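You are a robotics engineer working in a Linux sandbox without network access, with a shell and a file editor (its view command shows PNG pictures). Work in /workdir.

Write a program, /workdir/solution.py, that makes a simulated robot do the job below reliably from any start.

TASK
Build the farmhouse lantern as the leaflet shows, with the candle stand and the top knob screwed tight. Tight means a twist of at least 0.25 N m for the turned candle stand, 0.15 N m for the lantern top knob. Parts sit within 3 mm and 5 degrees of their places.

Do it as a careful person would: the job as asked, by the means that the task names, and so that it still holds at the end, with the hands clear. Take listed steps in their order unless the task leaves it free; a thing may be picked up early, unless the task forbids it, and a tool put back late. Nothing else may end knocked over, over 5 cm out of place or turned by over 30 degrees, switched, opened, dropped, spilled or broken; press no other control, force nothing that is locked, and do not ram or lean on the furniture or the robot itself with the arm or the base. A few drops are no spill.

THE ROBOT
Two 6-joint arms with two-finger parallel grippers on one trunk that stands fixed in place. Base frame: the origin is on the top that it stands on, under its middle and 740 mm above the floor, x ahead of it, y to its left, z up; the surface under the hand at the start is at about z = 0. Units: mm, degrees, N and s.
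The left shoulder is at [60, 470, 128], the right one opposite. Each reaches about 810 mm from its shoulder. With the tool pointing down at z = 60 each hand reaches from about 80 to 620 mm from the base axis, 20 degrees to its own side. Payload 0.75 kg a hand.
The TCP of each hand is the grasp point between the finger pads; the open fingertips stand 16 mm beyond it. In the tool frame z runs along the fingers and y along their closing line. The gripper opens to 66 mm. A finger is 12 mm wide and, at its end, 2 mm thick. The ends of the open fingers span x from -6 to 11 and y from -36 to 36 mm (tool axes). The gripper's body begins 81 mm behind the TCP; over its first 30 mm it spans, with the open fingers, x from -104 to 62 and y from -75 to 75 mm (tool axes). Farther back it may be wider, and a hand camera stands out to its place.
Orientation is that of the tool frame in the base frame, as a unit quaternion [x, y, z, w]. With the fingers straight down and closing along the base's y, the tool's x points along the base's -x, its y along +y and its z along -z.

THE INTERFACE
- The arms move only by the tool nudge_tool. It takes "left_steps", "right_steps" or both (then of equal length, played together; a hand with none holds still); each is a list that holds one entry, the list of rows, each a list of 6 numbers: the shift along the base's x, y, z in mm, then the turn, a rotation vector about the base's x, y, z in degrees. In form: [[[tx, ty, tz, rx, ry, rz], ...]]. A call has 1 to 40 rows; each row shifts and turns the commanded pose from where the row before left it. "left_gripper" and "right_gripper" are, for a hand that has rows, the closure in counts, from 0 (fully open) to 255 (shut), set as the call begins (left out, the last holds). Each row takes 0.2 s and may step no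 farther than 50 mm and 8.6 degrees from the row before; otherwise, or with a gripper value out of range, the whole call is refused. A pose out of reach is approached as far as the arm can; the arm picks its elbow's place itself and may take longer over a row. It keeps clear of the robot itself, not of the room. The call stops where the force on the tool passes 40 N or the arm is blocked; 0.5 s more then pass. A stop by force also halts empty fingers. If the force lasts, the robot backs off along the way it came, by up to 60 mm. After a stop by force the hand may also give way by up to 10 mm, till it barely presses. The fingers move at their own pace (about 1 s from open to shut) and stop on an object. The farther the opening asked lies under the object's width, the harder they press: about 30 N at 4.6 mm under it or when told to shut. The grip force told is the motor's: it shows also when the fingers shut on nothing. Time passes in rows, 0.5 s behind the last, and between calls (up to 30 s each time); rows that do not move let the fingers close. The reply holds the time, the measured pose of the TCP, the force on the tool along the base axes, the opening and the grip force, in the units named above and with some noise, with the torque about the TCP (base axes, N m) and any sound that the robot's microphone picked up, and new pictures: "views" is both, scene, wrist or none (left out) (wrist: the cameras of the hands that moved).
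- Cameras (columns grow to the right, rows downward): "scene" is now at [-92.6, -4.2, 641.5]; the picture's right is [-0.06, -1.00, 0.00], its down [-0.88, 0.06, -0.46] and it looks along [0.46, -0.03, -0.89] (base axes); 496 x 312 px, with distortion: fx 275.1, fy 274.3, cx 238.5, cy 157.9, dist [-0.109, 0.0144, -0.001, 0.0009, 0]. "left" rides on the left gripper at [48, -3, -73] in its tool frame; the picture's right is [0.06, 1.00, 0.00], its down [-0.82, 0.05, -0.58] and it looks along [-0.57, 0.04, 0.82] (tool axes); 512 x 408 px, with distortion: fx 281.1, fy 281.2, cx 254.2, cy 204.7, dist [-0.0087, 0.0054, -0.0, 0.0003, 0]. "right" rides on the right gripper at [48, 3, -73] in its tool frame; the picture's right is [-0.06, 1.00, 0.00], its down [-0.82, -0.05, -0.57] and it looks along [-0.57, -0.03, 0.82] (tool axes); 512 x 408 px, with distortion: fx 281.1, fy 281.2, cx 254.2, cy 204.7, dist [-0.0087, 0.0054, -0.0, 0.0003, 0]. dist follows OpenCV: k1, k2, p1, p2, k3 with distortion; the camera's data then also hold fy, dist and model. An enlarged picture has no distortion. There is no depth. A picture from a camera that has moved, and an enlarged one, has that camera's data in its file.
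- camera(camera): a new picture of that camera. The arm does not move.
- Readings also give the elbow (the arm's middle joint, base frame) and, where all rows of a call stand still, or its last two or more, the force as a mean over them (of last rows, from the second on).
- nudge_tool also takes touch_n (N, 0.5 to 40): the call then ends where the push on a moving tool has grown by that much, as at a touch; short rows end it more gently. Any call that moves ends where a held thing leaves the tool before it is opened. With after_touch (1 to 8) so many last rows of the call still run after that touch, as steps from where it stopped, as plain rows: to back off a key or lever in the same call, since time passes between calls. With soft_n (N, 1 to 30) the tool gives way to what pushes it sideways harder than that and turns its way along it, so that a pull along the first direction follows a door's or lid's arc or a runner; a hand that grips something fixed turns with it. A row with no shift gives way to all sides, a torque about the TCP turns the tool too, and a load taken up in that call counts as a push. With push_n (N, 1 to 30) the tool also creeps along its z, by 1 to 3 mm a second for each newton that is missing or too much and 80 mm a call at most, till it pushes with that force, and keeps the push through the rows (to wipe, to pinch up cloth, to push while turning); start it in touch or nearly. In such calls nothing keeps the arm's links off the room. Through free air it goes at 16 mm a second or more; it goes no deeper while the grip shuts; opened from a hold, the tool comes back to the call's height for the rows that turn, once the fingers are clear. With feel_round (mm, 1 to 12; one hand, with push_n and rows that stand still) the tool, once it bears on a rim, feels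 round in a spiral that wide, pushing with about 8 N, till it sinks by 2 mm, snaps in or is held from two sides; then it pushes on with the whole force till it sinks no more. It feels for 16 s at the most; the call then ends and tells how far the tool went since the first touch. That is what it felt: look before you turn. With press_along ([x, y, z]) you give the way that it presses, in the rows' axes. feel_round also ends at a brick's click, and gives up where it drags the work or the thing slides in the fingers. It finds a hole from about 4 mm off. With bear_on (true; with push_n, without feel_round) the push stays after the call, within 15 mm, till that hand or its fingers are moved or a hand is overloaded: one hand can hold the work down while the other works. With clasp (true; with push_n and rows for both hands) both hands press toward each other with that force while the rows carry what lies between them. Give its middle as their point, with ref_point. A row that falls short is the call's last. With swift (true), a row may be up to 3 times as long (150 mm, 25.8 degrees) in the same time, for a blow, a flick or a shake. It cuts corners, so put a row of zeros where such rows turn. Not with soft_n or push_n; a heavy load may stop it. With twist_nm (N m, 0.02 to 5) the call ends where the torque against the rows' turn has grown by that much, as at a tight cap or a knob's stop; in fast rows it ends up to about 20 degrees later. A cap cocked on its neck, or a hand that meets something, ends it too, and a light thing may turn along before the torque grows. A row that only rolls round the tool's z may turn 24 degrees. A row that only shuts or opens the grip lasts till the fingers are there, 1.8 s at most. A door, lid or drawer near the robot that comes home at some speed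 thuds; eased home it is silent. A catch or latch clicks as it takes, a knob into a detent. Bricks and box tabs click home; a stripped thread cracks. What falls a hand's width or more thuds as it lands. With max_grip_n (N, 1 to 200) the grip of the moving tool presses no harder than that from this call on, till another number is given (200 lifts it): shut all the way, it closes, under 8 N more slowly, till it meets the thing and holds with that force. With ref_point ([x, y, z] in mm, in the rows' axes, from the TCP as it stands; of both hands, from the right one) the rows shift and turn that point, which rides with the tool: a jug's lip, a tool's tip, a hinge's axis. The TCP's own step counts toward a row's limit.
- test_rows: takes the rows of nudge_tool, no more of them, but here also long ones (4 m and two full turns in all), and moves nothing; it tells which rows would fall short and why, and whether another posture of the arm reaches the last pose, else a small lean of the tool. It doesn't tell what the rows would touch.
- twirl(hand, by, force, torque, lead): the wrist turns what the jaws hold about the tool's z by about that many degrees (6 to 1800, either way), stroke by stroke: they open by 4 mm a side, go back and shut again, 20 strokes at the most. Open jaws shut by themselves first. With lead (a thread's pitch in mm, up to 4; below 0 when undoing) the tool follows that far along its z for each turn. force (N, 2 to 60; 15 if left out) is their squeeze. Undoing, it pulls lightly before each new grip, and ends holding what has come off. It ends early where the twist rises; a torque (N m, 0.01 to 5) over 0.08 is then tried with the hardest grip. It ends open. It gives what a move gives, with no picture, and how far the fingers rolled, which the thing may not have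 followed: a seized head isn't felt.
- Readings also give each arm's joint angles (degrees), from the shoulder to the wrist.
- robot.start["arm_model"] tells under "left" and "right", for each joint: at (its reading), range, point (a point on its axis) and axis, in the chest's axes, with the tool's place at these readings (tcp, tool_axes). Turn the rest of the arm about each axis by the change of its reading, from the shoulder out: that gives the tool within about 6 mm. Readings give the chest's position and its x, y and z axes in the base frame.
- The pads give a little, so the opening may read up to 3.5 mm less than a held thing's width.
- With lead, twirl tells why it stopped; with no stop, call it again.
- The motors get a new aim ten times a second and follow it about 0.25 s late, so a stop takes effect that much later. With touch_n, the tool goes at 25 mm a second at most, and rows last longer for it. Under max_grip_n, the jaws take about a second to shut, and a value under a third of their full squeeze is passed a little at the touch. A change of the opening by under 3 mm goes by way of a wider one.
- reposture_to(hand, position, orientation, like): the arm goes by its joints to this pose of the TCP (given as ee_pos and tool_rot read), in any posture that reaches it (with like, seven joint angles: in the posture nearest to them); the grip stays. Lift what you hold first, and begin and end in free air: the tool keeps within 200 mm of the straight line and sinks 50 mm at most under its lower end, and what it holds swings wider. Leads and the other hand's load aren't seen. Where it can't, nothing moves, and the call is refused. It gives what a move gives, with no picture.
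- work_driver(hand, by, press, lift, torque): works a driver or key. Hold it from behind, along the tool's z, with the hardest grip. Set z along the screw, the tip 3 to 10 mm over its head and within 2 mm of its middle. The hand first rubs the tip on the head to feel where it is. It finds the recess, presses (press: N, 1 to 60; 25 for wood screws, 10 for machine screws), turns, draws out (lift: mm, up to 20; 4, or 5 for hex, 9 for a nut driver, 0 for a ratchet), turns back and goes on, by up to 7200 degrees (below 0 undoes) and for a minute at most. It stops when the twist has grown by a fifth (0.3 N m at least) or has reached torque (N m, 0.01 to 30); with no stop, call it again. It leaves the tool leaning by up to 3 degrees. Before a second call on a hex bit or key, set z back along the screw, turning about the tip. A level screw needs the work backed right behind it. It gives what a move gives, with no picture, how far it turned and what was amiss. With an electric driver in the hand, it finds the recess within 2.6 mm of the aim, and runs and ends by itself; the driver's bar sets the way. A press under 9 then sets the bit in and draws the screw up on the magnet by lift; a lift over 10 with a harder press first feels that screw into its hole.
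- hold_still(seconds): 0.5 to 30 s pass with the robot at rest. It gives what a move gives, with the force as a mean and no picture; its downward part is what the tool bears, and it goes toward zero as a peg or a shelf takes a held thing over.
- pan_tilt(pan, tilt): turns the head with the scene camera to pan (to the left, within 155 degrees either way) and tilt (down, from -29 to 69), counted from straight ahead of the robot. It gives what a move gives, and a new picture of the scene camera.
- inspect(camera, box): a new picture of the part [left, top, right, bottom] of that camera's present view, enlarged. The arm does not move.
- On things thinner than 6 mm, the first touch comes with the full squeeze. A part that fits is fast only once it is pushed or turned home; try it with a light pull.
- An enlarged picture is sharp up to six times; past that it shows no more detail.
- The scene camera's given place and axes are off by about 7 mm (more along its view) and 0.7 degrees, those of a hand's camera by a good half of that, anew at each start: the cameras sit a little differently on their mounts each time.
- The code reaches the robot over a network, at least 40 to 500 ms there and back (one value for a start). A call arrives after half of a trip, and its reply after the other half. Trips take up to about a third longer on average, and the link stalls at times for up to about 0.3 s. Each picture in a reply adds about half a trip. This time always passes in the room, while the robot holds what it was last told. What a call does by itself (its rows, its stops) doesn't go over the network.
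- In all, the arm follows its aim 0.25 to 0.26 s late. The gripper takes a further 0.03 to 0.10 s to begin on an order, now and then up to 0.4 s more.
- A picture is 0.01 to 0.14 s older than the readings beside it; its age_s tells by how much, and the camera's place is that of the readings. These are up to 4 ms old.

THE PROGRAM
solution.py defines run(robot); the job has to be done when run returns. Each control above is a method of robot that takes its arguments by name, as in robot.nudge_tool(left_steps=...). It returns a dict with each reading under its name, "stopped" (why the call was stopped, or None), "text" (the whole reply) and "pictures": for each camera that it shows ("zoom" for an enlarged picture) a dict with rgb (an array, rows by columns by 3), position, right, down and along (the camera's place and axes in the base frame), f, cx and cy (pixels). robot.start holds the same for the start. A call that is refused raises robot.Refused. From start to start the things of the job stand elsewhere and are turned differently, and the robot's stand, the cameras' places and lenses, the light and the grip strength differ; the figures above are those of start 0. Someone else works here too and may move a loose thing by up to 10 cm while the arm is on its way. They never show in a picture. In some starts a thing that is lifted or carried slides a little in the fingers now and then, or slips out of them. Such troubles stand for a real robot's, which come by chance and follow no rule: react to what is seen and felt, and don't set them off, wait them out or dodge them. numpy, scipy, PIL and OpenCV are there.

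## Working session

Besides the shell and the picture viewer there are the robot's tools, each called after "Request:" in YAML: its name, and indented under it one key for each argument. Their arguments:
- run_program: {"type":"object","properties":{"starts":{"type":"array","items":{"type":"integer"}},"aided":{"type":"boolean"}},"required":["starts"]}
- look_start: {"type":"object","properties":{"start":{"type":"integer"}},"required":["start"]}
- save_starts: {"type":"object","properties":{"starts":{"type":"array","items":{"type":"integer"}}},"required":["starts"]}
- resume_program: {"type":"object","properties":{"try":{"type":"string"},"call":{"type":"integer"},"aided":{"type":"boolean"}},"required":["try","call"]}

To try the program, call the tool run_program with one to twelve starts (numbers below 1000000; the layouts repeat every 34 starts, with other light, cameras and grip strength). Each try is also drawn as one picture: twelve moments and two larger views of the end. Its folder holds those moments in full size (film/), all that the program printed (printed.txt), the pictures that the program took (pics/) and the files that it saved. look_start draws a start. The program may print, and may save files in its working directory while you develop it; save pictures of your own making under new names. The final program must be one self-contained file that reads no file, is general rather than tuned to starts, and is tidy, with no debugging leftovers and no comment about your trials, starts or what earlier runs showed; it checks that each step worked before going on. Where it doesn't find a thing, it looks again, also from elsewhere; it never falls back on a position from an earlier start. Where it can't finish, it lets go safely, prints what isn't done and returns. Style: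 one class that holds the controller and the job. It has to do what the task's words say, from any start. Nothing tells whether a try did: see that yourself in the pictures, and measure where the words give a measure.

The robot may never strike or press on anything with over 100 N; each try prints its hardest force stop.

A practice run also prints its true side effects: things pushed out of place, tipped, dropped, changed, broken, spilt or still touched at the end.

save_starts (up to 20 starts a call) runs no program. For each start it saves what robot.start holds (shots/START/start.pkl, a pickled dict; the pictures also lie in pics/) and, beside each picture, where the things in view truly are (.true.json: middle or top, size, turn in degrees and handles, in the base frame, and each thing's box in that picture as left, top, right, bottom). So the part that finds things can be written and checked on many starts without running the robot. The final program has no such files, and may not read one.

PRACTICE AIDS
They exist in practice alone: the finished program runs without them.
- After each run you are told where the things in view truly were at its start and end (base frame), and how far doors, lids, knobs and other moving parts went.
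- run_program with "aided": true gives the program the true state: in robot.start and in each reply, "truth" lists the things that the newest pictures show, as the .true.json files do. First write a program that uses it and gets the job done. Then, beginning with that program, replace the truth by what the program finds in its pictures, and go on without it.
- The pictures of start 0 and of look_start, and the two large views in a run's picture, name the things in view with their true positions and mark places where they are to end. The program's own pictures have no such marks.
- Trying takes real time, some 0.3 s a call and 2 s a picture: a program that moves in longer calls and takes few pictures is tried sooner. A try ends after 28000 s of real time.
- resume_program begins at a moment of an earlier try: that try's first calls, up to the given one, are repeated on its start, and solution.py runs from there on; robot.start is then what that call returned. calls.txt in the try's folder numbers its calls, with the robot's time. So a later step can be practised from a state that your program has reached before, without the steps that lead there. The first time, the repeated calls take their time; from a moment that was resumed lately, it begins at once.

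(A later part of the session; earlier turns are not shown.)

```bash
cd /workdir && cat src/d*.py && sed -n 1,290p src/e_job.py
```

```text
# ---------------------------------------------------------------- the arms

def camera_pose(picture):
    left, _, right = np.linalg.svd(np.c_[picture["right"], picture["down"], picture["along"]])
    return frame(picture["position"], left @ right)


def tool(heading, tilt, roll=0.0):
    """The tool's axes when its fingers lean from straight down toward the heading."""
    return rot_z(heading) @ rot_y(180 - np.asarray(tilt)) @ rot_z(roll)


def backed(pose, distance):
    return pose @ frame([0, 0, -distance])


def varied(postures, count):
    """Some of the postures, as unlike each other as may be, in an order with short ways between them."""
    chosen = list(postures[:1])
    while len(chosen) < min(count, len(postures)):
        unlike = np.linalg.norm((postures[:, None] - chosen) * [2, 2, 2, 1, 1, 0.4], axis=2).min(axis=1)
        chosen.append(postures[unlike.argmax()])
    for index in range(1, len(chosen)):
        chosen[index:] = sorted(chosen[index:], key=lambda posture: np.abs(posture - chosen[index - 1]).max())
    return chosen


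class Arm:
    """The kinematics of one arm, with what has been learnt of its errors, and its latest readings."""

    UPPER, FOREARM, WRIST = np.array([60.0, 0, 300]), 300.0, 199.7
    LOW, HIGH = np.array([-168, -95, 28, -165, 12, -168]), np.array([168, 62, 168, 165, 121, 168])
    PLAY = np.array([0.1, 0.65, 0.36, 0.1, 0.12, 0.05])  # how far a joint's aim has to lead it against friction
    STIFFNESS = np.array([43, 265, 227, 10.4, 37, 10.4])  # of the joints, in N m per radian
    # the errors: six of the joints, then the hand's on the wrist, then the arm's place in the scene camera's world
    ERRORS = np.r_[np.zeros(8), 2.0, np.zeros(6)]
    ERROR_SPREAD = np.array([1, 1, 1.2, 2.5, 2, 2.5, 1, 1, 1, 0.3, 0.3, 0.01, 8, 8, 1])

    def __init__(self, name, start):
        side = 1 if name == "left" else -1
        self.name, self.side, self.shoulder = name, side, np.array([60.0, 470 * side, 128])
        self.errors, self.bias = self.ERRORS.copy(), np.zeros(6)
        self.hand, self.forearm = Node(name, np.eye(4)), Node("forearm", np.eye(4), SHAPES["forearm"])
        self.zone = Node("zone", frame(self.shoulder * [1, 1, 0]), SHAPES["zone"])
        self.load = self.source = None  # what the hand holds, and the pose from which it took that up
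        self.read(start)
        self.aim = self.joints
        self.lens = start["pictures"][name]
        self.camera = Node(name, inverse(self.links(self.joints)[2]) @ camera_pose(self.lens), parent=self.hand)
        self.home = self.reading_for(frame([230, 520 * side, 330], tool(0, 10)))

    @property
    def away(self):
        return np.abs(self.joints - self.home).max() > 10

    def read(self, reply):
        joints = np.delete(reply[f"{self.name}_joint angles"], 2) * [-self.side, 1, 1, -self.side, 1, -self.side]
        places = self.links(joints + np.vstack([np.zeros(6), np.eye(6) * 0.01]))[2][:, :3, 3]
        slopes = (places[1:] - places[0]) / 0.01
        self.joints = joints + slopes @ np.linalg.solve(slopes.T @ slopes + np.eye(3) * 2,
                                                        reply[f"{self.name}_ee_pos"] - places[0])
        self.opening, self.squeeze = reply[f"{self.name}_grip_width"], reply[f"{self.name}_gripper_force"]
        self.force, self.torque = (np.array(reply[f"{self.name}_{key}"]) for key in ("contact_force", "torque"))
        self.hand.pose, self.hand.shape = self.pose_at(self.joints), hand_shape(round(self.opening))
        waist, shoulder, elbow = (self.joints + self.errors[:6])[:3]
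        self.forearm.pose = frame(self.links(self.joints + self.errors[:6])[0] + self.errors[12:],
                                  rot_z(waist) @ rot_y(shoulder + elbow - 90))

    def links(self, joints):
        """The elbow, the wrist and the tool's pose as the robot reckons them."""
        waist, shoulder, elbow, twist, bend, roll = np.moveaxis(joints, -1, 0)
        upper = rot_z(waist) @ rot_y(shoulder)
        fore = upper @ rot_y(elbow - 90)
        axes = fore @ rot_x(twist) @ rot_y(bend) @ rot_x(roll) @ rot_y(90)
        middle = self.shoulder + upper @ self.UPPER
        wrist = middle + self.FOREARM * fore[..., 0]
        return middle, wrist, frame(wrist + self.WRIST * axes[..., 2], axes)

    def reading_for(self, pose):
        """The joint angles for a pose as the robot reckons it; beyond their range where it is out of reach."""
        x, y, z = np.moveaxis(pose[..., :3, 3] - self.WRIST * pose[..., :3, 2] - self.shoulder, -1, 0)
        upper, radial = np.linalg.norm(self.UPPER), np.hypot(x, y)
        span = np.where(radial > 100, np.minimum(np.hypot(radial, z), upper + self.FOREARM - 1), np.nan)
        crook = np.arctan2(self.UPPER[0], self.UPPER[2])
        shoulder = np.arctan2(radial, z) - crook - np.arccos((upper ** 2 + span ** 2 - self.FOREARM ** 2) / (2 * upper * span))
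        elbow = np.pi + crook - np.arccos((upper ** 2 + self.FOREARM ** 2 - span ** 2) / (2 * upper * self.FOREARM))
        waist, shoulder, elbow = np.degrees([np.arctan2(y, x), shoulder, elbow])
        rest = rot_y(90 - shoulder - elbow) @ rot_z(-waist) @ pose[..., :3, :3] @ rot_y(-90)
        twist, bend, roll = np.degrees([np.arctan2(rest[..., 1, 0], -rest[..., 2, 0]),
                                        np.arccos(np.clip(rest[..., 0, 0], -1, 1)),
                                        np.arctan2(rest[..., 0, 1], rest[..., 0, 2])])
        return np.stack([waist, shoulder, elbow, twist, bend, roll], axis=-1)

    def pose_at(self, joints):
        """Where the hand truly is at these readings."""
        pose = self.links(joints + self.errors[:6])[2] @ stepped(np.eye(4), self.errors[6:12])
        return stepped(shifted(pose, self.errors[12:]), self.bias)

    def joints_for(self, pose):
        """The readings at which the hand truly has the pose."""
        pose = shifted(stepped(pose, -self.bias), -self.errors[12:]) @ inverse(stepped(np.eye(4), self.errors[6:12]))
        return self.reading_for(pose) - self.errors[:6]

    def strain(self, joints):
        """How awkward postures are: 0 at ease, infinite where the arm cannot take them."""
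        _, _, elbow, twist, bend, roll = np.moveaxis(joints, -1, 0)
        excess = np.maximum([(70 - elbow) / 17, (35 - bend) / 12, (bend - 100) / 12, (np.abs(twist) - 45) / 60,
                             (np.abs(roll) - 90) / 50], 0)
        within = ((joints > self.LOW) & (joints < self.HIGH)).all(axis=-1)
        return np.where(within, (excess ** 2).sum(axis=0), np.inf)

    def bearing(self, path, weight):
        """The aims at which the hand presses down with that force at each posture of a path."""
        heights = self.links(path[:, None] + np.vstack([np.zeros(6), np.eye(6) * 0.01]))[2][..., 2, 3]
        levers = np.degrees((heights[:, 1:] - heights[:, :1]) / 0.01) / 1000
        return path - np.degrees(weight * levers / self.STIFFNESS)

    def rows(self, path):
        """The rows that lead the joints along a path, ahead of their friction, and then leave them at rest."""
        lead, last, aims = np.zeros(6), self.aim, [self.aim]
        for joints in path:
            lead = np.clip(lead + 4 * (joints - last), -self.PLAY, self.PLAY)
            aims.append(joints + lead * (len(aims) > 1))
            last = joints
        poses = self.links(np.array(aims + [aims[-1], aims[-1], last]))[2]
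        return np.array([step_between(start, end) for start, end in zip(poses, poses[1:])])

    def paced(self, corners, speed):
        """Postures, one for each row, along straight lines between corners; the arm starts and stops softly."""
        fine = np.vstack([np.linspace(a, b, 12, endpoint=False) for a, b in zip(corners, corners[1:])] + [corners[-1]])
        poses = self.links(fine)[2]
        steps = np.array([step_between(a, b) for a, b in zip(poses, poses[1:])])
        lengths = np.max([np.linalg.norm(steps[:, :3], axis=1) / 32, np.linalg.norm(steps[:, 3:], axis=1) / 5.8,
                          np.abs(np.diff(fine, axis=0)).max(axis=1) / 8], axis=0)
        along = np.r_[0, np.cumsum(lengths + 1e-9)] / speed
        count = int(along[-1] + 2.5)
        pace = np.minimum(np.minimum(np.arange(count) + 0.5, np.arange(count)[::-1] + 0.3) / 2, 1)
        marks = np.cumsum(pace) / pace.sum() * along[-1]
        return np.stack([np.interp(marks, along, column) for column in fine.T], axis=1)

    def line(self, start, end):
        """Postures on the straight way between two poses of the hand."""
        step = step_between(start, end)
        count = int(max(np.linalg.norm(step[:3]) / 15, np.linalg.norm(step[3:]) / 5)) + 2
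        return self.joints_for(np.array([stepped(start, step * share) for share in np.linspace(0, 1, count)]))

    def body_points(self, joints, opening, carrying):
        """Points all over the hand, its load and the links at each posture, and the room that each needs."""
        hand = hand_shape(round(opening)).cloud
        spare = [np.clip((8 - hand[:, 2]) * 0.06, 0, 5)]
        if carrying and self.load:
            hand = np.vstack([hand, apply(self.load.local, self.load.shape.cloud)])
            spare.append(np.zeros(len(self.load.shape.cloud)))
        elbow, wrist, _ = self.links(joints)
        shares = np.linspace(0, 1, 11)[:, None]
        links = [elbow[:, None] + shares * (end - elbow)[:, None] for end in (wrist, (elbow + self.shoulder) / 2)]
        return np.hstack([apply(self.pose_at(joints), hand)] + links), np.concatenate(spare + [np.full(22, 30.0)])

# ---------------------------------------------------------------- the job

PAD = np.array([3.5, 0, 10.0])  # the place between the fingertips at which parts are held
LYING = np.array([[0.0, 0, 1], [-1, 0, 0], [0, -1, 0]])
TABLE = (0, 700, -660, 700)
LOOKOUTS = [(470, 60), (400, 400), (170, 180)]  # where a hand's camera searches, with y toward its own side
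FIXED = 0.01
ON_TABLE = [30, 30, FIXED, FIXED, FIXED, 10]
SCENE_SPREAD = [7, 7, 15, 0.7, 0.7, 0.7]
HAND_SPREAD = [2, 2, 2, 0.3, 0.3, 0.3]
# log red / green, log green / blue and log brightness, less those of the lantern's floor; then how far they may be off
TINTS = {"votive": (-0.19, -0.12, 0.59, 0.09), "block": (-0.04, -0.03, -0.13, 0.12), "roof": (-0.28, -0.29, 0.49, 0.12),
         "ring": (-0.3, 0.08, 0.0, 0.22), "bead": (-0.1, 0.03, 0.38, 0.09), "stand": (-0.24, -0.24, 0.63, 0.1),
         "knob": (-0.24, -0.23, 0.6, 0.09), "rib": (-0.24, -0.24, 0.8, 0.15)}


# For each part: what its place is reckoned from and how high over that it sits; the height and the width at which
# it is held; how high over its seat it enters its guide, and how high it has to be to pass over everything.
Part = collections.namedtuple("Part", "support seat grip width entry clear")
PARTS = {"dish": Part("floor", FLOOR_TOP, 11, 3, 14, 14), "stand": Part("floor", FLOOR_TOP + 3.5, 47, 58, 10.5, 13),
         "votive": Part("stand", 40, 31, 34, 14, 14), "chimney": Part("stand", 47.3, 46, 49, 7, 50),
         "rib": Part("floor", FLOOR_TOP - 23, None, 12.4, 23, 23), "block": Part("floor", 193.3, 11, 58, 13, 13),
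         "roof": Part("block", 19, 12.5, 24, 49, 49), "ring": Part("block", 22, 9, 55, 15, 46),
         "bead": Part("block", 37, 11, 25, 31, 31), "knob": Part("block", 57, 24, 31, 11, 11)}
STEPS = ["dish", "stand", "votive", "chimney", "rib", "rib", "rib", "rib", "block", "roof", "ring", "bead", "knob"]
SEARCH_ORDER = ["rib", "stand", "roof", "block", "votive", "dish", "chimney", "ring", "knob", "bead"]
# For the screwed parts: the twist that ends a stroke, and how hard to press down so that the lantern stays put.
SCREWS = {"stand": (0.3, 11.0), "knob": (0.18, 4.0)}
# The angles from upright at which a part may come to lie after a fall.
FALLS = {"stand": (86, 180), "votive": (90,), "chimney": (90,), "bead": (90,), "knob": (88,), "block": (90, 117),
         "roof": (180,), "dish": (180,), "ring": ()}
THREAD, THREAD_TURN = 5.5, 1500  # how high over its seat a screwed part rests at first, and the turn that takes it down
HANDY = np.array([280.0, 90, 0])  # where the arms reach the lantern best
# How far a part may be off in the fingers: across its axis, along their closing line and along its axis.
IN_HAND = [3, 0.4, 3, 2, 5, FIXED]
ASKEW = [6, 6, 6, 8, 8, 12]
STEADY = [0.3, 0.3, 0.3, 2, 0.3, FIXED]
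SLIPPED = [6, 0.4, 14, 3, 14, FIXED]
WOBBLE = {"floor": [1, 1, FIXED, FIXED, FIXED, 0.5], "rib": [0.2, 0.2, 0.3, 1, 1, 1], "block": [2, 2, 0.7, 0.7, 0.7, 1.5]}
AWKWARD = 7  # a carry that costs more than this is weighed against one by way of another place
STANDOFF = 70  # how far back along its fingers a hand waits and looks


@functools.lru_cache(maxsize=None)
def grasps(name):
    """The hand's poses on a part, in its frame: [like grasps, kinds], and what speaks against each kind."""
    if name == "rib":
        heights, tilts, sides = np.array(list(itertools.product((42, 50, 60, 72, 90, 110), range(40, 131, 10), (0, 1)))).T
        slopes = np.degrees(np.arctan(np.interp(heights, np.convolve(RIB_HEIGHTS, [0.5, 0.5], "valid"),
                                                np.diff(RIB_MIDDLES) / np.diff(RIB_HEIGHTS))))
        points = np.c_[np.interp(heights, RIB_HEIGHTS, RIB_MIDDLES), 0 * heights, heights]
        axes = rot_y(slopes) @ tool(90 + 180 * sides, tilts)
        axes = np.concatenate([axes, axes @ rot_z(180)])
        poses = frame(np.tile(points, (2, 1)), axes) @ frame(-PAD)
        return poses[None], np.tile(((heights - 42) / 25) ** 2, 2)
    tilts = np.arange(-30, 81, 10)
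    poses = frame(PARTS[name].grip * UP, tool(0, tilts))
    drawbacks = ((tilts - 25) / 35) ** 2
    if name == "dish":
        poses = np.concatenate([frame([0, 44.5 * side, PARTS[name].grip], tool(0, tilts)) for side in (1, -1)])
        drawbacks = np.tile(drawbacks, 2)
    turns = turned(range(0, 360, 90 if name == "block" else 15))
    return turns[:, None] @ poses @ frame(-PAD), drawbacks


def turned(angles):
    return frame(rotation=rot_z(np.array(angles, float)))


def symmetries(name):
    return turned(range(0, 360, {"rib": 360, "block": 90}.get(name, 10)))


def rests(name, fallen=False):
    """Stacks of poses in which a part may lie at the origin: first as it is laid out, then as it may have fallen."""
    if name == "rib":
        headings = np.arange(0, 360, 4.0) if fallen else np.arange(-12, 13, 2.0)
        stacks = [rot_z(headings) @ LYING @ rot_z(flank) for flank in (0, 180)[:1 + fallen]]
    else:
        stacks = [rot_z(np.arange(0, 90, 7.5) if name == "block" else [0.0])]
        stacks += [rot_z(np.arange(0, 360, 360.0 if lean == 180 else 12.0)) @ rot_y(lean) for lean in FALLS[name] * fallen]
    shape = SHAPES[name]
    return [frame(np.c_[-axes[:, :2] @ shape.middle, -(axes[:, 2] @ shape.corners.T).min(axis=1)], axes) for axes in stacks]


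def resting_height(name):
    return THREAD * (name in SCREWS)


def opening_for(name, spare):
    return min(PARTS[name].width + 2 * spare, 66)


def closure(opening):
    return int(np.clip(255 - opening * 255 / 66, 0, 255))


def swung(pose, axis, angles):
    """A pose, or a stack of them, turned by each of the angles about an upright axis through a point."""
    turns = frame(axis) @ turned(angles) @ frame(-axis)
    return turns.reshape((-1,) + (1,) * (pose.ndim - 2) + (4, 4)) @ pose


class Mishap(Exception):
    """A step did not go as planned."""


class LanternBuilder:
    """Holds the robot, all that is known of the things on the table, and the steps of the job."""

    def __init__(self, robot):
        self.robot = robot
        self.left, self.right = self.arms = [Arm(name, robot.start) for name in ("left", "right")]
        self.scene = self.scene_lens = self.floor = self.site = None
        self.fixtures, self.loose, self.built, self.tight = [], [], [], []
        self.casts = {}  # for each camera, the tint that the lantern's floor has in its pictures
        self.wound = collections.Counter()  # how far each screwed part has been turned
        self.setbacks = []  # poses of a hand at which the present step went wrong
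        self.ghosts = []  # parts that were not there when a hand came for them
        self.lost = {}  # where the parts that have gone missing last were
        self.random = np.random.default_rng(0)

    @property
    def bodies(self):
        return self.fixtures + self.loose + self.built

    @property
    def screens(self):
        """All that may stand in the way of a camera."""
        return self.bodies + [link for arm in self.arms for link in (arm.hand, arm.forearm)]

    @property
    def trays(self):
        return [body for body in self.fixtures if body.name == "tray"]

    @property
    def ribs(self):
        return [body for body in self.built if body.name == "rib"]

    def part(self, name):
        """The part of that name in the lantern, if it is there."""
        return next((body for body in self.built if body.name == name), None)

    # ------------------------------------------------------------ moving

    def call(self, control, **arguments):
        try:
            reply = getattr(self.robot, control)(**arguments)
        except self.robot.Refused as refusal:
            raise Mishap(f"{control} was refused: {refusal}") from refusal
        if "left_ee_pos" in reply:
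            for arm in self.arms:
                arm.read(reply)
                if arm.load and (arm.opening < PARTS[arm.load.name].width / 2 or "left the tool" in (reply["stopped"] or "")):
                    body, arm.load, arm.aim = arm.load, None, arm.joints
                    self.lose(body)
                    raise Mishap(f"the {body.name} slipped out of the fingers")
        return reply

    def drive(self, paths, opening=None, pressing=False, **options):
        """Plays a path of postures for each arm, and learns from where it ends, unless it is pressing on something."""
        rows = {arm: arm.rows(path) for arm, path in paths.items()}
        count = max(map(len, rows.values()))
        rows = np.array([np.vstack([own, np.zeros((count - len(own), 6))]) for own in rows.values()])
        shares = np.maximum(np.linalg.norm(rows[..., :3], axis=2) / 49, np.linalg.norm(rows[..., 3:], axis=2) / 8.5)
        shares = shares.max(axis=0).astype(int) + 1
        rows = np.repeat(rows / shares[:, None], shares, axis=1)
        if opening is not None:
            options.update({f"{arm.name}_gripper": closure(opening) for arm in paths})
        for first in range(0, rows.shape[1], 40):
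            steps = {f"{arm.name}_steps": [own[first:first + 40].tolist()] for arm, own in zip(paths, rows)}
            stopped = self.call("nudge_tool", **steps, **options)["stopped"]
            if stopped:
                break
        for arm, path in paths.items():
            trust = 1 if stopped else 0 if pressing else 1 if np.abs(path[-1] - arm.aim).max() > 4 else 0.55
            arm.aim = path[-1] + trust * (arm.joints - path[-1])
        return stopped

    def glide(self, arm, pose, speed=0.6, **options):
        """Moves the hand straight to a pose."""
        corners = arm.line(arm.pose_at(arm.aim), pose)
        if not np.isfinite(corners).all() or np.abs(np.diff(corners, axis=0)).max() > 45:
            raise Mishap(f"the {arm.name} hand cannot go straight there")
        return self.drive({arm: arm.paced(corners, speed)}, **options)

    def retreat(self, arm, shift):
        """Shifts the hand that far, or as much of the way as the arm can follow."""
        for share in (1, 0.7, 0.4, 0.2):
            goal = shifted(arm.hand.pose, share * shift)
            if arm.strain(arm.line(arm.hand.pose, goal)).max() < arm.strain(arm.joints) + 8:
                break
        self.glide(arm, goal)

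    def settle(self, arm, pose, within, point=PAD):
        """Brings the hand to a pose in free air, and corrects till a point that rides on it is within (mm)."""
        for _ in range(4):
            if self.glide(arm, pose):
                raise Mishap(f"the {arm.name} hand met something")
            miss = np.linalg.norm((apply(arm.hand.pose, point) - apply(pose, point)) * [1, 1, 0.5])
            if miss < within:
                return
        if miss > within + 4:
            raise Mishap(f"the {arm.name} hand does not get there")

    def grip(self, arm, opening):
        """Sets the fingers and waits till they are there. As they open, the arm ceases to press."""
        rows = np.zeros((int(abs(arm.opening - opening) / 14) + 3, 6))
        if opening:
            rows[:2] = step_between(*arm.links(np.array([arm.aim, arm.joints]))[2]) / 2
            arm.aim = arm.joints
        self.call("nudge_tool", **{f"{arm.name}_steps": [rows.tolist()], f"{arm.name}_gripper": closure(opening)})

    def all_gaps(self, arm, joints, opening, carrying=False, close=(), without=(), ground=TRAY_BED):
        """For each posture, the gaps between the arm and each body, and last that to the ground.

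        Gaps to the close bodies, whose places are known well, count sixfold, and so does then that to the ground."""
        points, spare = arm.body_points(joints, opening, carrying)
        bodies = [body for body in self.bodies + [arm.zone] if body is not arm.load and body not in without]
        gaps = np.full((len(joints), len(bodies) + 1), float(SIGHT))
        gaps[:, -1] = np.minimum((points[..., 2] - ground - spare).min(axis=1) * (6 if close else 1), SIGHT)
        low, high = points.min(axis=1), points.max(axis=1)
        for body, column in zip(bodies, gaps.T):
            corners = apply(body.pose, body.shape.corners)
            start, end = corners.min(axis=0) - 2 * SIGHT, corners.max(axis=0) + 2 * SIGHT
            near = np.flatnonzero(((high > start) & (low < end)).all(axis=1) & (gaps[:, -1] > -SIGHT))
            posture, point = np.nonzero(((points[near] > start) & (points[near] < end)).all(axis=2))
            if len(point):
                distances = body.shape.distance(apply(inverse(body.pose), points[near[posture], point]))
                np.minimum.at(column, near[posture], (distances - spare[point]) * (6 if body in close else 1))
        return gaps

    def gaps(self, arm, joints, opening, carrying=False, **room):
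        """The narrowest gap between the arm and anything else at each posture."""
        return self.all_gaps(arm, joints, opening, carrying, **room).min(axis=1)

    def costs(self, arm, stages, opening, **room):
        """How good each of a stack of manoeuvres is; stages holds a stack of poses for each of their stages."""
        joints = arm.joints_for(np.array(stages))
        costs = arm.strain(joints).max(axis=0)
        costs[np.abs(np.diff(joints, axis=0)).max(axis=(0, -1), initial=0) > 70] = np.inf
        for pose in self.setbacks:
            near = np.linalg.norm(stages[0][..., :3, 3] - pose[:3, 3], axis=-1) < 120
            costs += 3 * near * np.exp(5 * ((stages[0][..., :3, :3] * pose[:3, :3]).sum(axis=(-2, -1)) - 3))
        gaps = np.full(costs.shape, float(SIGHT))
        for stage in joints:
            left = np.flatnonzero(np.isfinite(costs) & (gaps > 1))
            for part in np.array_split(left, len(left) // 200 + 1):
                if len(part):
                    gaps.flat[part] = np.minimum(gaps.flat[part], self.gaps(arm, stage.reshape(-1, 6)[part], opening, **room))
        return np.where(gaps > 1, costs + (np.maximum(12 - gaps, 0) / 5) ** 2, np.inf)

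    def route(self, arm, goal, opening):
        """Corners of a free way from the present posture to the goal, by way of other postures where needed."""
        ends = np.array([arm.aim, goal])
        end_gaps, end_places = self.all_gaps(arm, ends, opening, True), arm.pose_at(ends)[:, :3, 3]

        def free(start, end, caution):
            joints = np.linspace(start, end, int(np.abs(end - start).max() / 2) + 2)
            away = np.linalg.norm(arm.pose_at(joints)[:, None, :3, 3] - end_places, axis=2)
            needed = (np.minimum(end_gaps, 15 * caution) - 2 + 0.2 * caution * away[..., None]).min(axis=1)
            needed = np.minimum(needed, 15 + 10 * caution)
            return all((self.all_gaps(arm, joints[part], opening, True) >= needed[part]).all()
                       for part in (slice(first, None, 4) for first in (1, 3, 0, 2) if first < len(joints)))

        if free(*ends, 1.0):
            return ends
        exits = arm.joints_for(np.concatenate([shifted(backed(arm.pose_at(ends), back), rise * UP)
                                               for back in (0, 30, 70, 130) for rise in (0, 40, 100, 200) if back + rise]))
        exits = np.vstack([exits[arm.strain(exits) < 12], arm.home])
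        exits = exits[self.gaps(arm, exits, opening, True) > end_gaps.min()]
        for spread, caution in ((0.5, 1.0), (1.0, 0.6), (1.5, 0.3)):
            between = ends[0] + self.random.random((120, 1)) * (ends[1] - ends[0]) - [0, 15 * spread, 0, 0, 0, 0]
            between += self.random.normal(size=(120, 6)) * [20, 20, 20, 20, 20, 15] * spread
            between = between[arm.strain(between) < 6]
            nodes = np.vstack([ends, exits, between[self.gaps(arm, between, opening, True) > 17 + 10 * caution]])
            lengths = np.linalg.norm((nodes[:, None] - nodes) * [1.5, 1.5, 1.2, 0.6, 0.6, 0.4], axis=2) + 10
            tested = np.zeros(lengths.shape, bool)
            for _ in range(250):
                previous, way = dijkstra(lengths, indices=1, return_predecessors=True)[1], [0]
                while way[-1] != 1 and previous[way[-1]] >= 0:
                    way.append(previous[way[-1]])
                for a, b in zip(way, way[1:]):
                    if not tested[a, b] and not free(nodes[a], nodes[b], caution):
                        lengths[a, b] = lengths[b, a] = 0
                        break
                    tested[a, b] = tested[b, a] = True
                else:
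                    if way[-1] == 1:
```

```bash
cd /workdir && sed -n 291,600p src/e_job.py
```

```text
                        return nodes[way]
                    break
        raise Mishap(f"no free way for the {arm.name} arm")

    def travel(self, arm, goal, opening=None):
        """Takes an arm to a posture, clear of everything, and sets its fingers there. The other arm makes room first."""
        other = self.arms[arm is self.left]
        if goal is not arm.home and other.away:
            self.travel(other, other.home)
        if self.drive({arm: arm.paced(self.route(arm, goal, arm.opening), 0.8 if arm.load else 1.0)}):
            raise Mishap(f"the {arm.name} arm met something on its way")
        if opening and abs(opening - arm.opening) > 1.5:
            self.drive({arm: [arm.aim] * int(abs(opening - arm.opening) / 14 + 1)}, opening)

    # ------------------------------------------------------------ looking

    def picture(self, camera, points, margin=12.0):
        """An enlarged view of those of the points that the camera can see."""
        wide = {arm.camera: arm.lens for arm in self.arms}.get(camera, self.scene_lens)
        size, local = np.array(wide["rgb"].shape[1::-1]), apply(inverse(camera.pose), points)
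        depth = np.maximum(local[:, 2:], 20)
        slopes = np.clip(local[:, :2] / depth, -1.1, 1.1)
        squared = (slopes ** 2).sum(axis=1, keepdims=True)
        pixels = slopes * (1 + wide["dist"][0] * squared + wide["dist"][1] * squared ** 2) * wide["f"] + [wide["cx"], wide["cy"]]
        spare = margin * wide["f"] / depth
        low, high = np.clip((pixels - spare).min(axis=0), 0, size), np.clip((pixels + spare).max(axis=0), 0, size)
        half = size / 2 * max(((high - low) / size).max(), 1 / 6)
        middle = np.clip((low + high) / 2, half, size - half)
        reply = self.call("inspect", camera=camera.name, box=np.r_[middle - half, middle + half].round(1).tolist())
        return View(reply["pictures"]["zoom"], camera)

    def picture_of(self, camera, bodies, margin=12.0):
        return self.picture(camera, np.vstack([apply(body.pose, body.shape.corners) for body in bodies]), margin)

    def fit(self, pairs, free, **options):
        return fit(pairs, free, self.screens, **options)

    def fit_anew(self, pairs, free, **options):
        return fit_anew(pairs, free, self.screens, **options)

    def tiles(self):
        boxes = [[left, top, left + 145, top + 91] for top in (30, 105, 180) for left in (0, 117, 234, 351)]
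        return [self.call("inspect", camera="scene", box=tile)["pictures"]["zoom"] for tile in boxes]

    def ground(self, place):
        """The height of what a thing at this place stands on."""
        if np.linalg.norm((place - self.floor.place)[:2]) < 95:
            return FLOOR_TOP
        inside = [(np.abs(apply(inverse(tray.pose), place)[:2]) < [150, 130]).all() for tray in self.trays]
        return TRAY_BED if any(inside) else 0.0

    def likeness(self, outline):
        """How well a fitted outline and the colour within it match the body, from 0 to about 0.4."""
        view, body = outline.view, outline.body
        score = outline.strength * min(1.0, len(outline.points) / 30)
        if body.name in TINTS and view.camera.name in self.casts:
            *tint, leeway = TINTS[body.name]
            off = np.linalg.norm((view.tint(body) - self.casts[view.camera.name] - tint) * [1, 1, 0.3])
            score *= 1.2 / (1 + (off / leeway / (1 if view.camera.name == "scene" else 2)) ** 4)
        return score

    def crowded(self, body):
        """Whether the body would stand where something else is."""
        points = apply(body.pose, body.shape.middle + (body.shape.cloud - body.shape.middle) * 0.5)
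        points = np.vstack([points, points * [1, 1, 0] + (self.ground(body.middle) + 7) * UP])
        return any(other.shape.distance(apply(inverse(other.pose), points)).min() < -1
                   for other in self.bodies if other.name != "tray" or body.name not in self.lost)

    def room_at(self, places, without):
        """How far each of the places on the table is from everything else."""
        points = np.vstack([apply(body.pose, body.shape.cloud) for body in self.bodies if body not in without])
        return KDTree(points[:, :2]).query(places[:, :2])[0]

    def find(self, name, view, poses, area, spacing, rough=None, widths=(2.5, 1.2, 0.6)):
        """The likeness and the likeliest place of a thing that lies in the area, in one of the poses."""
        best = (0.0, None)
        for pose in spot(rough or view, SHAPES[name], poses, area, spacing, 20 if name in ("knob", "bead") else 6):
            body = Node(name, pose, SHAPES[name])
            body.pivot, sight = body.shape.middle, view.camera.place - body.middle
            if not rough:
                body.pose = shifted(pose, sight * self.ground(body.middle) / sight[2])
            likeness = self.likeness(fit([(view, body)], {body: ON_TABLE}, widths=widths)[0])
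            likeness /= 1 + 2 * sum(ghost.name == name and np.linalg.norm(ghost.middle - body.middle) < 15
                                    and ghost.pose[:3, 2] @ body.pose[:3, 2] > 0.8 for ghost in self.ghosts)
            if likeness > best[0] and (rough or not self.crowded(body)):
                best = (likeness, body)
        return best

    def overview(self):
        """A fine and a rough view of the whole table from above."""
        tiles = self.tiles()
        return overhead(tiles, self.scene), overhead(tiles, self.scene, 260.0)

    def survey(self, pan, tilt):
        """Finds everything on the table, and with it the true place of the scene camera."""
        self.drive({arm: arm.paced([arm.aim, arm.home], 1.0) for arm in self.arms}, 66)
        self.loose, self.fixtures = [], [Node("pole", frame(), SHAPES["pole"])]
        self.fixtures += [Node("plinth", arm.zone.pose, SHAPES["plinth"]) for arm in self.arms]
        self.scene_lens = self.call("pan_tilt", pan=pan, tilt=tilt)["pictures"]["scene"]
        self.scene = Node("scene", camera_pose(self.scene_lens))
        view, rough = self.overview()
        pose = spot(rough, SHAPES["floor"], turned(range(0, 90, 5)), (60, 540, -240, 300), 160, 1)[0]
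        self.floor = Node("floor", pose, SHAPES["floor"])
        free = {self.scene: SCENE_SPREAD, self.floor: ON_TABLE}
        if fit([(view, self.floor)], free, widths=(5, 2.5, 1.2, 0.6))[0].support < 0.6:
            raise Mishap("the lantern floor was not found")
        self.built, self.site = [self.floor], self.floor.place
        self.casts["scene"] = view.tint(self.floor)
        for body in self.fixtures[1:] + [self.floor]:
            rough.blank(body)
        for name, poses, area, spacing, least in (
                ("leaflet", turned(range(-12, 13, 4)), (460, 620, -200, 280), 80, 0.25),
                ("tray", turned(np.arange(-15, 16, 2.5)), (220, 460, 180, 500), 160, 0.2),
                ("tray", turned(np.arange(-15, 16, 2.5)), (220, 460, -480, -160), 160, 0.2)):
            likeness, body = self.find(name, view, poses, area, spacing, rough, (6, 3, 1.5))
            if likeness > least:
                self.fixtures.append(body)
        self.find_loose(view, ["rib"])
        known = [self.floor] + self.trays + self.loose
        free = {self.scene: SCENE_SPREAD, **{body: ON_TABLE for body in known}}
        fit([(view, body) for body in known], free, widths=(3, 2, 1.2, 0.6, 0.35))
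        self.find_loose(view, SEARCH_ORDER)

    def missing(self, name):
        """How many parts of that name have no known place."""
        return STEPS.count(name) - sum(body.name == name for body in self.bodies)

    def forget(self, body):
        for group in (self.loose, self.built):
            if body in group:
                group.remove(body)

    def lose(self, body):
        self.forget(body)
        self.lost[body.name] = body.middle

    def search(self, view, name):
        """The likeness and the likeliest place of a loose part. One that was lost may have fallen, most likely nearby."""
        areas = [(180, 460, 100, 580) if name == "rib" else TABLE]
        if name in self.lost:
            x, y, _ = self.lost[name]
            areas = [(x - 210, x + 210, y - 210, y + 210), TABLE]
        found = []
        for area in areas:
            for poses in rests(name, name in self.lost):
                found.append(self.find(name, view, poses, area, 70 if len(poses) == 1 else 140))
            if max(likeness for likeness, _ in found) > 0.3:
                break
        return max(found, key=lambda item: item[0])

    def find_loose(self, view, names):
        """Searches a view for those of the named parts whose places are not known."""
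        for body in self.bodies:
            if body.name not in ("tray", "pole") and not (body is self.floor and self.lost):
                view.blank(body)
        for name in names:
            for _ in range(self.missing(name)):
                likeness, body = self.search(view, name)
                if likeness > (0.25 if name in ("rib", "stand", "roof", "block") else 0.12):
                    self.loose.append(body)
                    view.blank(body)

    def resurvey(self):
        """Looks whether the loose parts still are where they were, and searches for those that are not."""
        view = self.overview()[0]
        for body in list(self.loose):
            known = body.pose
            if len(Outline(view, body, self.built).points) > 0.7 * len(Outline(view, body).points):
                outline = fit([(view, body)], {body: ON_TABLE}, reach=10, widths=(1.2, 0.6))[0]
                if self.likeness(outline) < 0.15 or np.linalg.norm(body.place - known[:3, 3]) > 6:
                    self.lose(body)
                body.pose = known
        self.find_loose(view, SEARCH_ORDER)

    def scout(self):
        """Searches with the hands' cameras for the parts that are still missing."""
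        for arm, (x, y) in itertools.product(self.arms, LOOKOUTS):
            if not any(map(self.missing, PARTS)):
                return
            for joints in self.viewpoints(arm, np.array([x, y * arm.side, 0.0]), (45, 60, 75), (300, 360))[:1]:
                self.travel(arm, joints, 66)
                view = self.picture(arm.camera, apply(arm.camera.pose, box([-99, 99], [-99, 99], [50])))
                view.camera = Node(arm.name, arm.camera.pose)
                self.find_loose(view, SEARCH_ORDER)
        self.ghosts.clear()

    def measure_floor(self, view, reach):
        """Fits the floor, with all that stands on it, and tells how well that matches the view."""
        self.fit([(view, self.floor)], {self.floor: ON_TABLE}, reach=reach, widths=(2.5, 1.2))
        plain = [body for body in self.built if body.name in ("floor", "stand")]
        outlines = self.fit([(view, body) for body in plain], {self.floor: ON_TABLE}, widths=(1.2, 0.6, 0.35))
        return max(agreement(outlines), outlines[0].support * min(1.0, len(outlines[0].points) / 120))

    def look_at_floor(self):
        """Measures the floor anew with the scene camera and tells how far it has moved.

        Where an arm hides it, it is taken to stand as it did."""
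        before = self.floor.pose
        best = self.measure_floor(self.picture_of(self.scene, [self.floor]), 6), self.floor.pose
        if best[0] < 0.55:
            view, (x, y, _) = self.picture_of(self.scene, [self.floor], 110), before[:3, 3]
            poses = frame(rotation=rot_z(np.arange(-45, 45, 3.0)) @ before[:3, :3])
            self.floor.pose = spot(view, self.floor.shape, poses, (x - 120, x + 120, y - 120, y + 120), 60, 1)[0]
            self.fit([(view, self.floor)], {self.floor: ON_TABLE}, widths=(5, 2.5, 1.2))
            quality = self.measure_floor(self.picture_of(self.scene, [self.floor]), 6)
            if quality > max(best[0] + 0.1, 0.5):
                best = quality, self.floor.pose
        self.floor.pose = best[1] if best[0] > 0.42 else before
        if best[0] <= 0.42 and not any(arm.away for arm in self.arms):
            raise Mishap("the lantern floor is out of sight")
        return np.linalg.norm(self.floor.place - before[:3, 3])

    # ------------------------------------------------------------ calibrating

    def calibrate_cameras(self):
        """Finds where each hand's camera sits from the edges of the fingers in its pictures."""
        pairs = {arm: [] for arm in self.arms}
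        for opening in (66, 20):
            self.drive({arm: [arm.aim] * 4 for arm in self.arms}, opening)
            for arm in self.arms:
                fingers = Node("fingers", np.eye(4), finger_edges(arm.opening), arm.hand)
                pairs[arm].append((self.picture(arm.camera, apply(arm.hand.pose, fingers.shape.lines[:, 1]), 30), fingers))
        for arm in self.arms:
            fit(pairs[arm], {arm.camera: [3, 3, 3, 0.3, 0.3, 0.3]}, reach=9)

    def viewpoints(self, arm, target, elevations, distances):
        """Free and easy postures in which the hand's camera looks at a point, the most ordinary first."""
        heading, elevation, roll, distance = np.array(list(itertools.product(
            heading_of(target - arm.shoulder) + np.arange(-60, 61, 30), elevations, (-100, -50, 0, 50, 100), distances))).T
        axes = tool(heading, 90 - elevation, roll) @ rot_y(25)
        poses = frame(target - tool(heading, 90 - elevation)[..., 2] * distance[:, None] - axes @ arm.camera.local[:3, 3], axes)
        joints = arm.joints_for(poses)
        joints = joints[arm.strain(joints) < 2]
        if len(joints):
            joints = joints[self.gaps(arm, joints, 66) >= SIGHT - 1]
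        return joints[np.abs(joints - joints.sum(axis=0) / max(len(joints), 1)).sum(axis=1).argsort()]

    def sight_floor(self, arm):
        """The hand's true pose, from a picture of the floor; None where that does not show it well."""
        view, reckoned = self.picture_of(arm.camera, [self.floor], 45), arm.hand.pose
        best = (0.6, None)
        for angle in (0, 4, -4, 8, -8):
            arm.hand.pose = frame(self.floor.place, rot_z(angle)) @ shifted(reckoned, -self.floor.place)
            free = {arm.hand: [10, 10, 10, 3, 3, 3]}
            self.fit([(view, self.floor)], free, reach=45, widths=(8, 5, 3))
            support = self.fit([(view, self.floor)], free, reach=8)[0].support
            if support > best[0]:
                best = (support, arm.hand.pose)
                self.casts[arm.name] = view.tint(self.floor)
            if support > 0.72:
                break
        arm.hand.pose = reckoned
        return best[1]

    def solve_errors(self, sightings):
        """Fits the errors of both arms to pairs of readings and true poses."""
        def misses(values):
            terms = [((values.reshape(2, -1) - Arm.ERRORS) / Arm.ERROR_SPREAD).ravel(), (values[12:14] - values[27:29]) * 2]
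            for arm, errors in zip(self.arms, values.reshape(2, -1)):
                arm.errors = errors.copy()
                for joints, true in sightings[arm]:
                    floor = frame(apply(inverse(true), self.floor.place))
                    terms.append(step_between(true @ floor, arm.pose_at(joints) @ floor) / [0.7, 0.7, 0.7, 0.25, 0.25, 0.25])
            return np.concatenate(terms)

        result = least_squares(misses, np.r_[self.left.errors, self.right.errors], loss="soft_l1", f_scale=2, diff_step=None)
        return misses(result.x)

    def calibrate_arms(self):
        """Learns how the hands' true poses differ from the readings."""
        sightings = {arm: [] for arm in self.arms}
        for arm in self.arms:
            for _ in range(3):
                sightings[arm] = []
                for joints in varied(self.viewpoints(arm, self.floor.place, (35, 50, 65, 80), (240, 310)), 7):
                    self.travel(arm, joints, 66)
                    true = self.sight_floor(arm)
                    if true is not None:
                        sightings[arm].append((arm.joints, true))
                        self.solve_errors(sightings)
                self.travel(arm, arm.home)
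                if self.look_at_floor() < 1.5 and len(sightings[arm]) >= 5:
                    break
            else:
                raise Mishap(f"the {arm.name} arm could not be calibrated")
        return sightings
```

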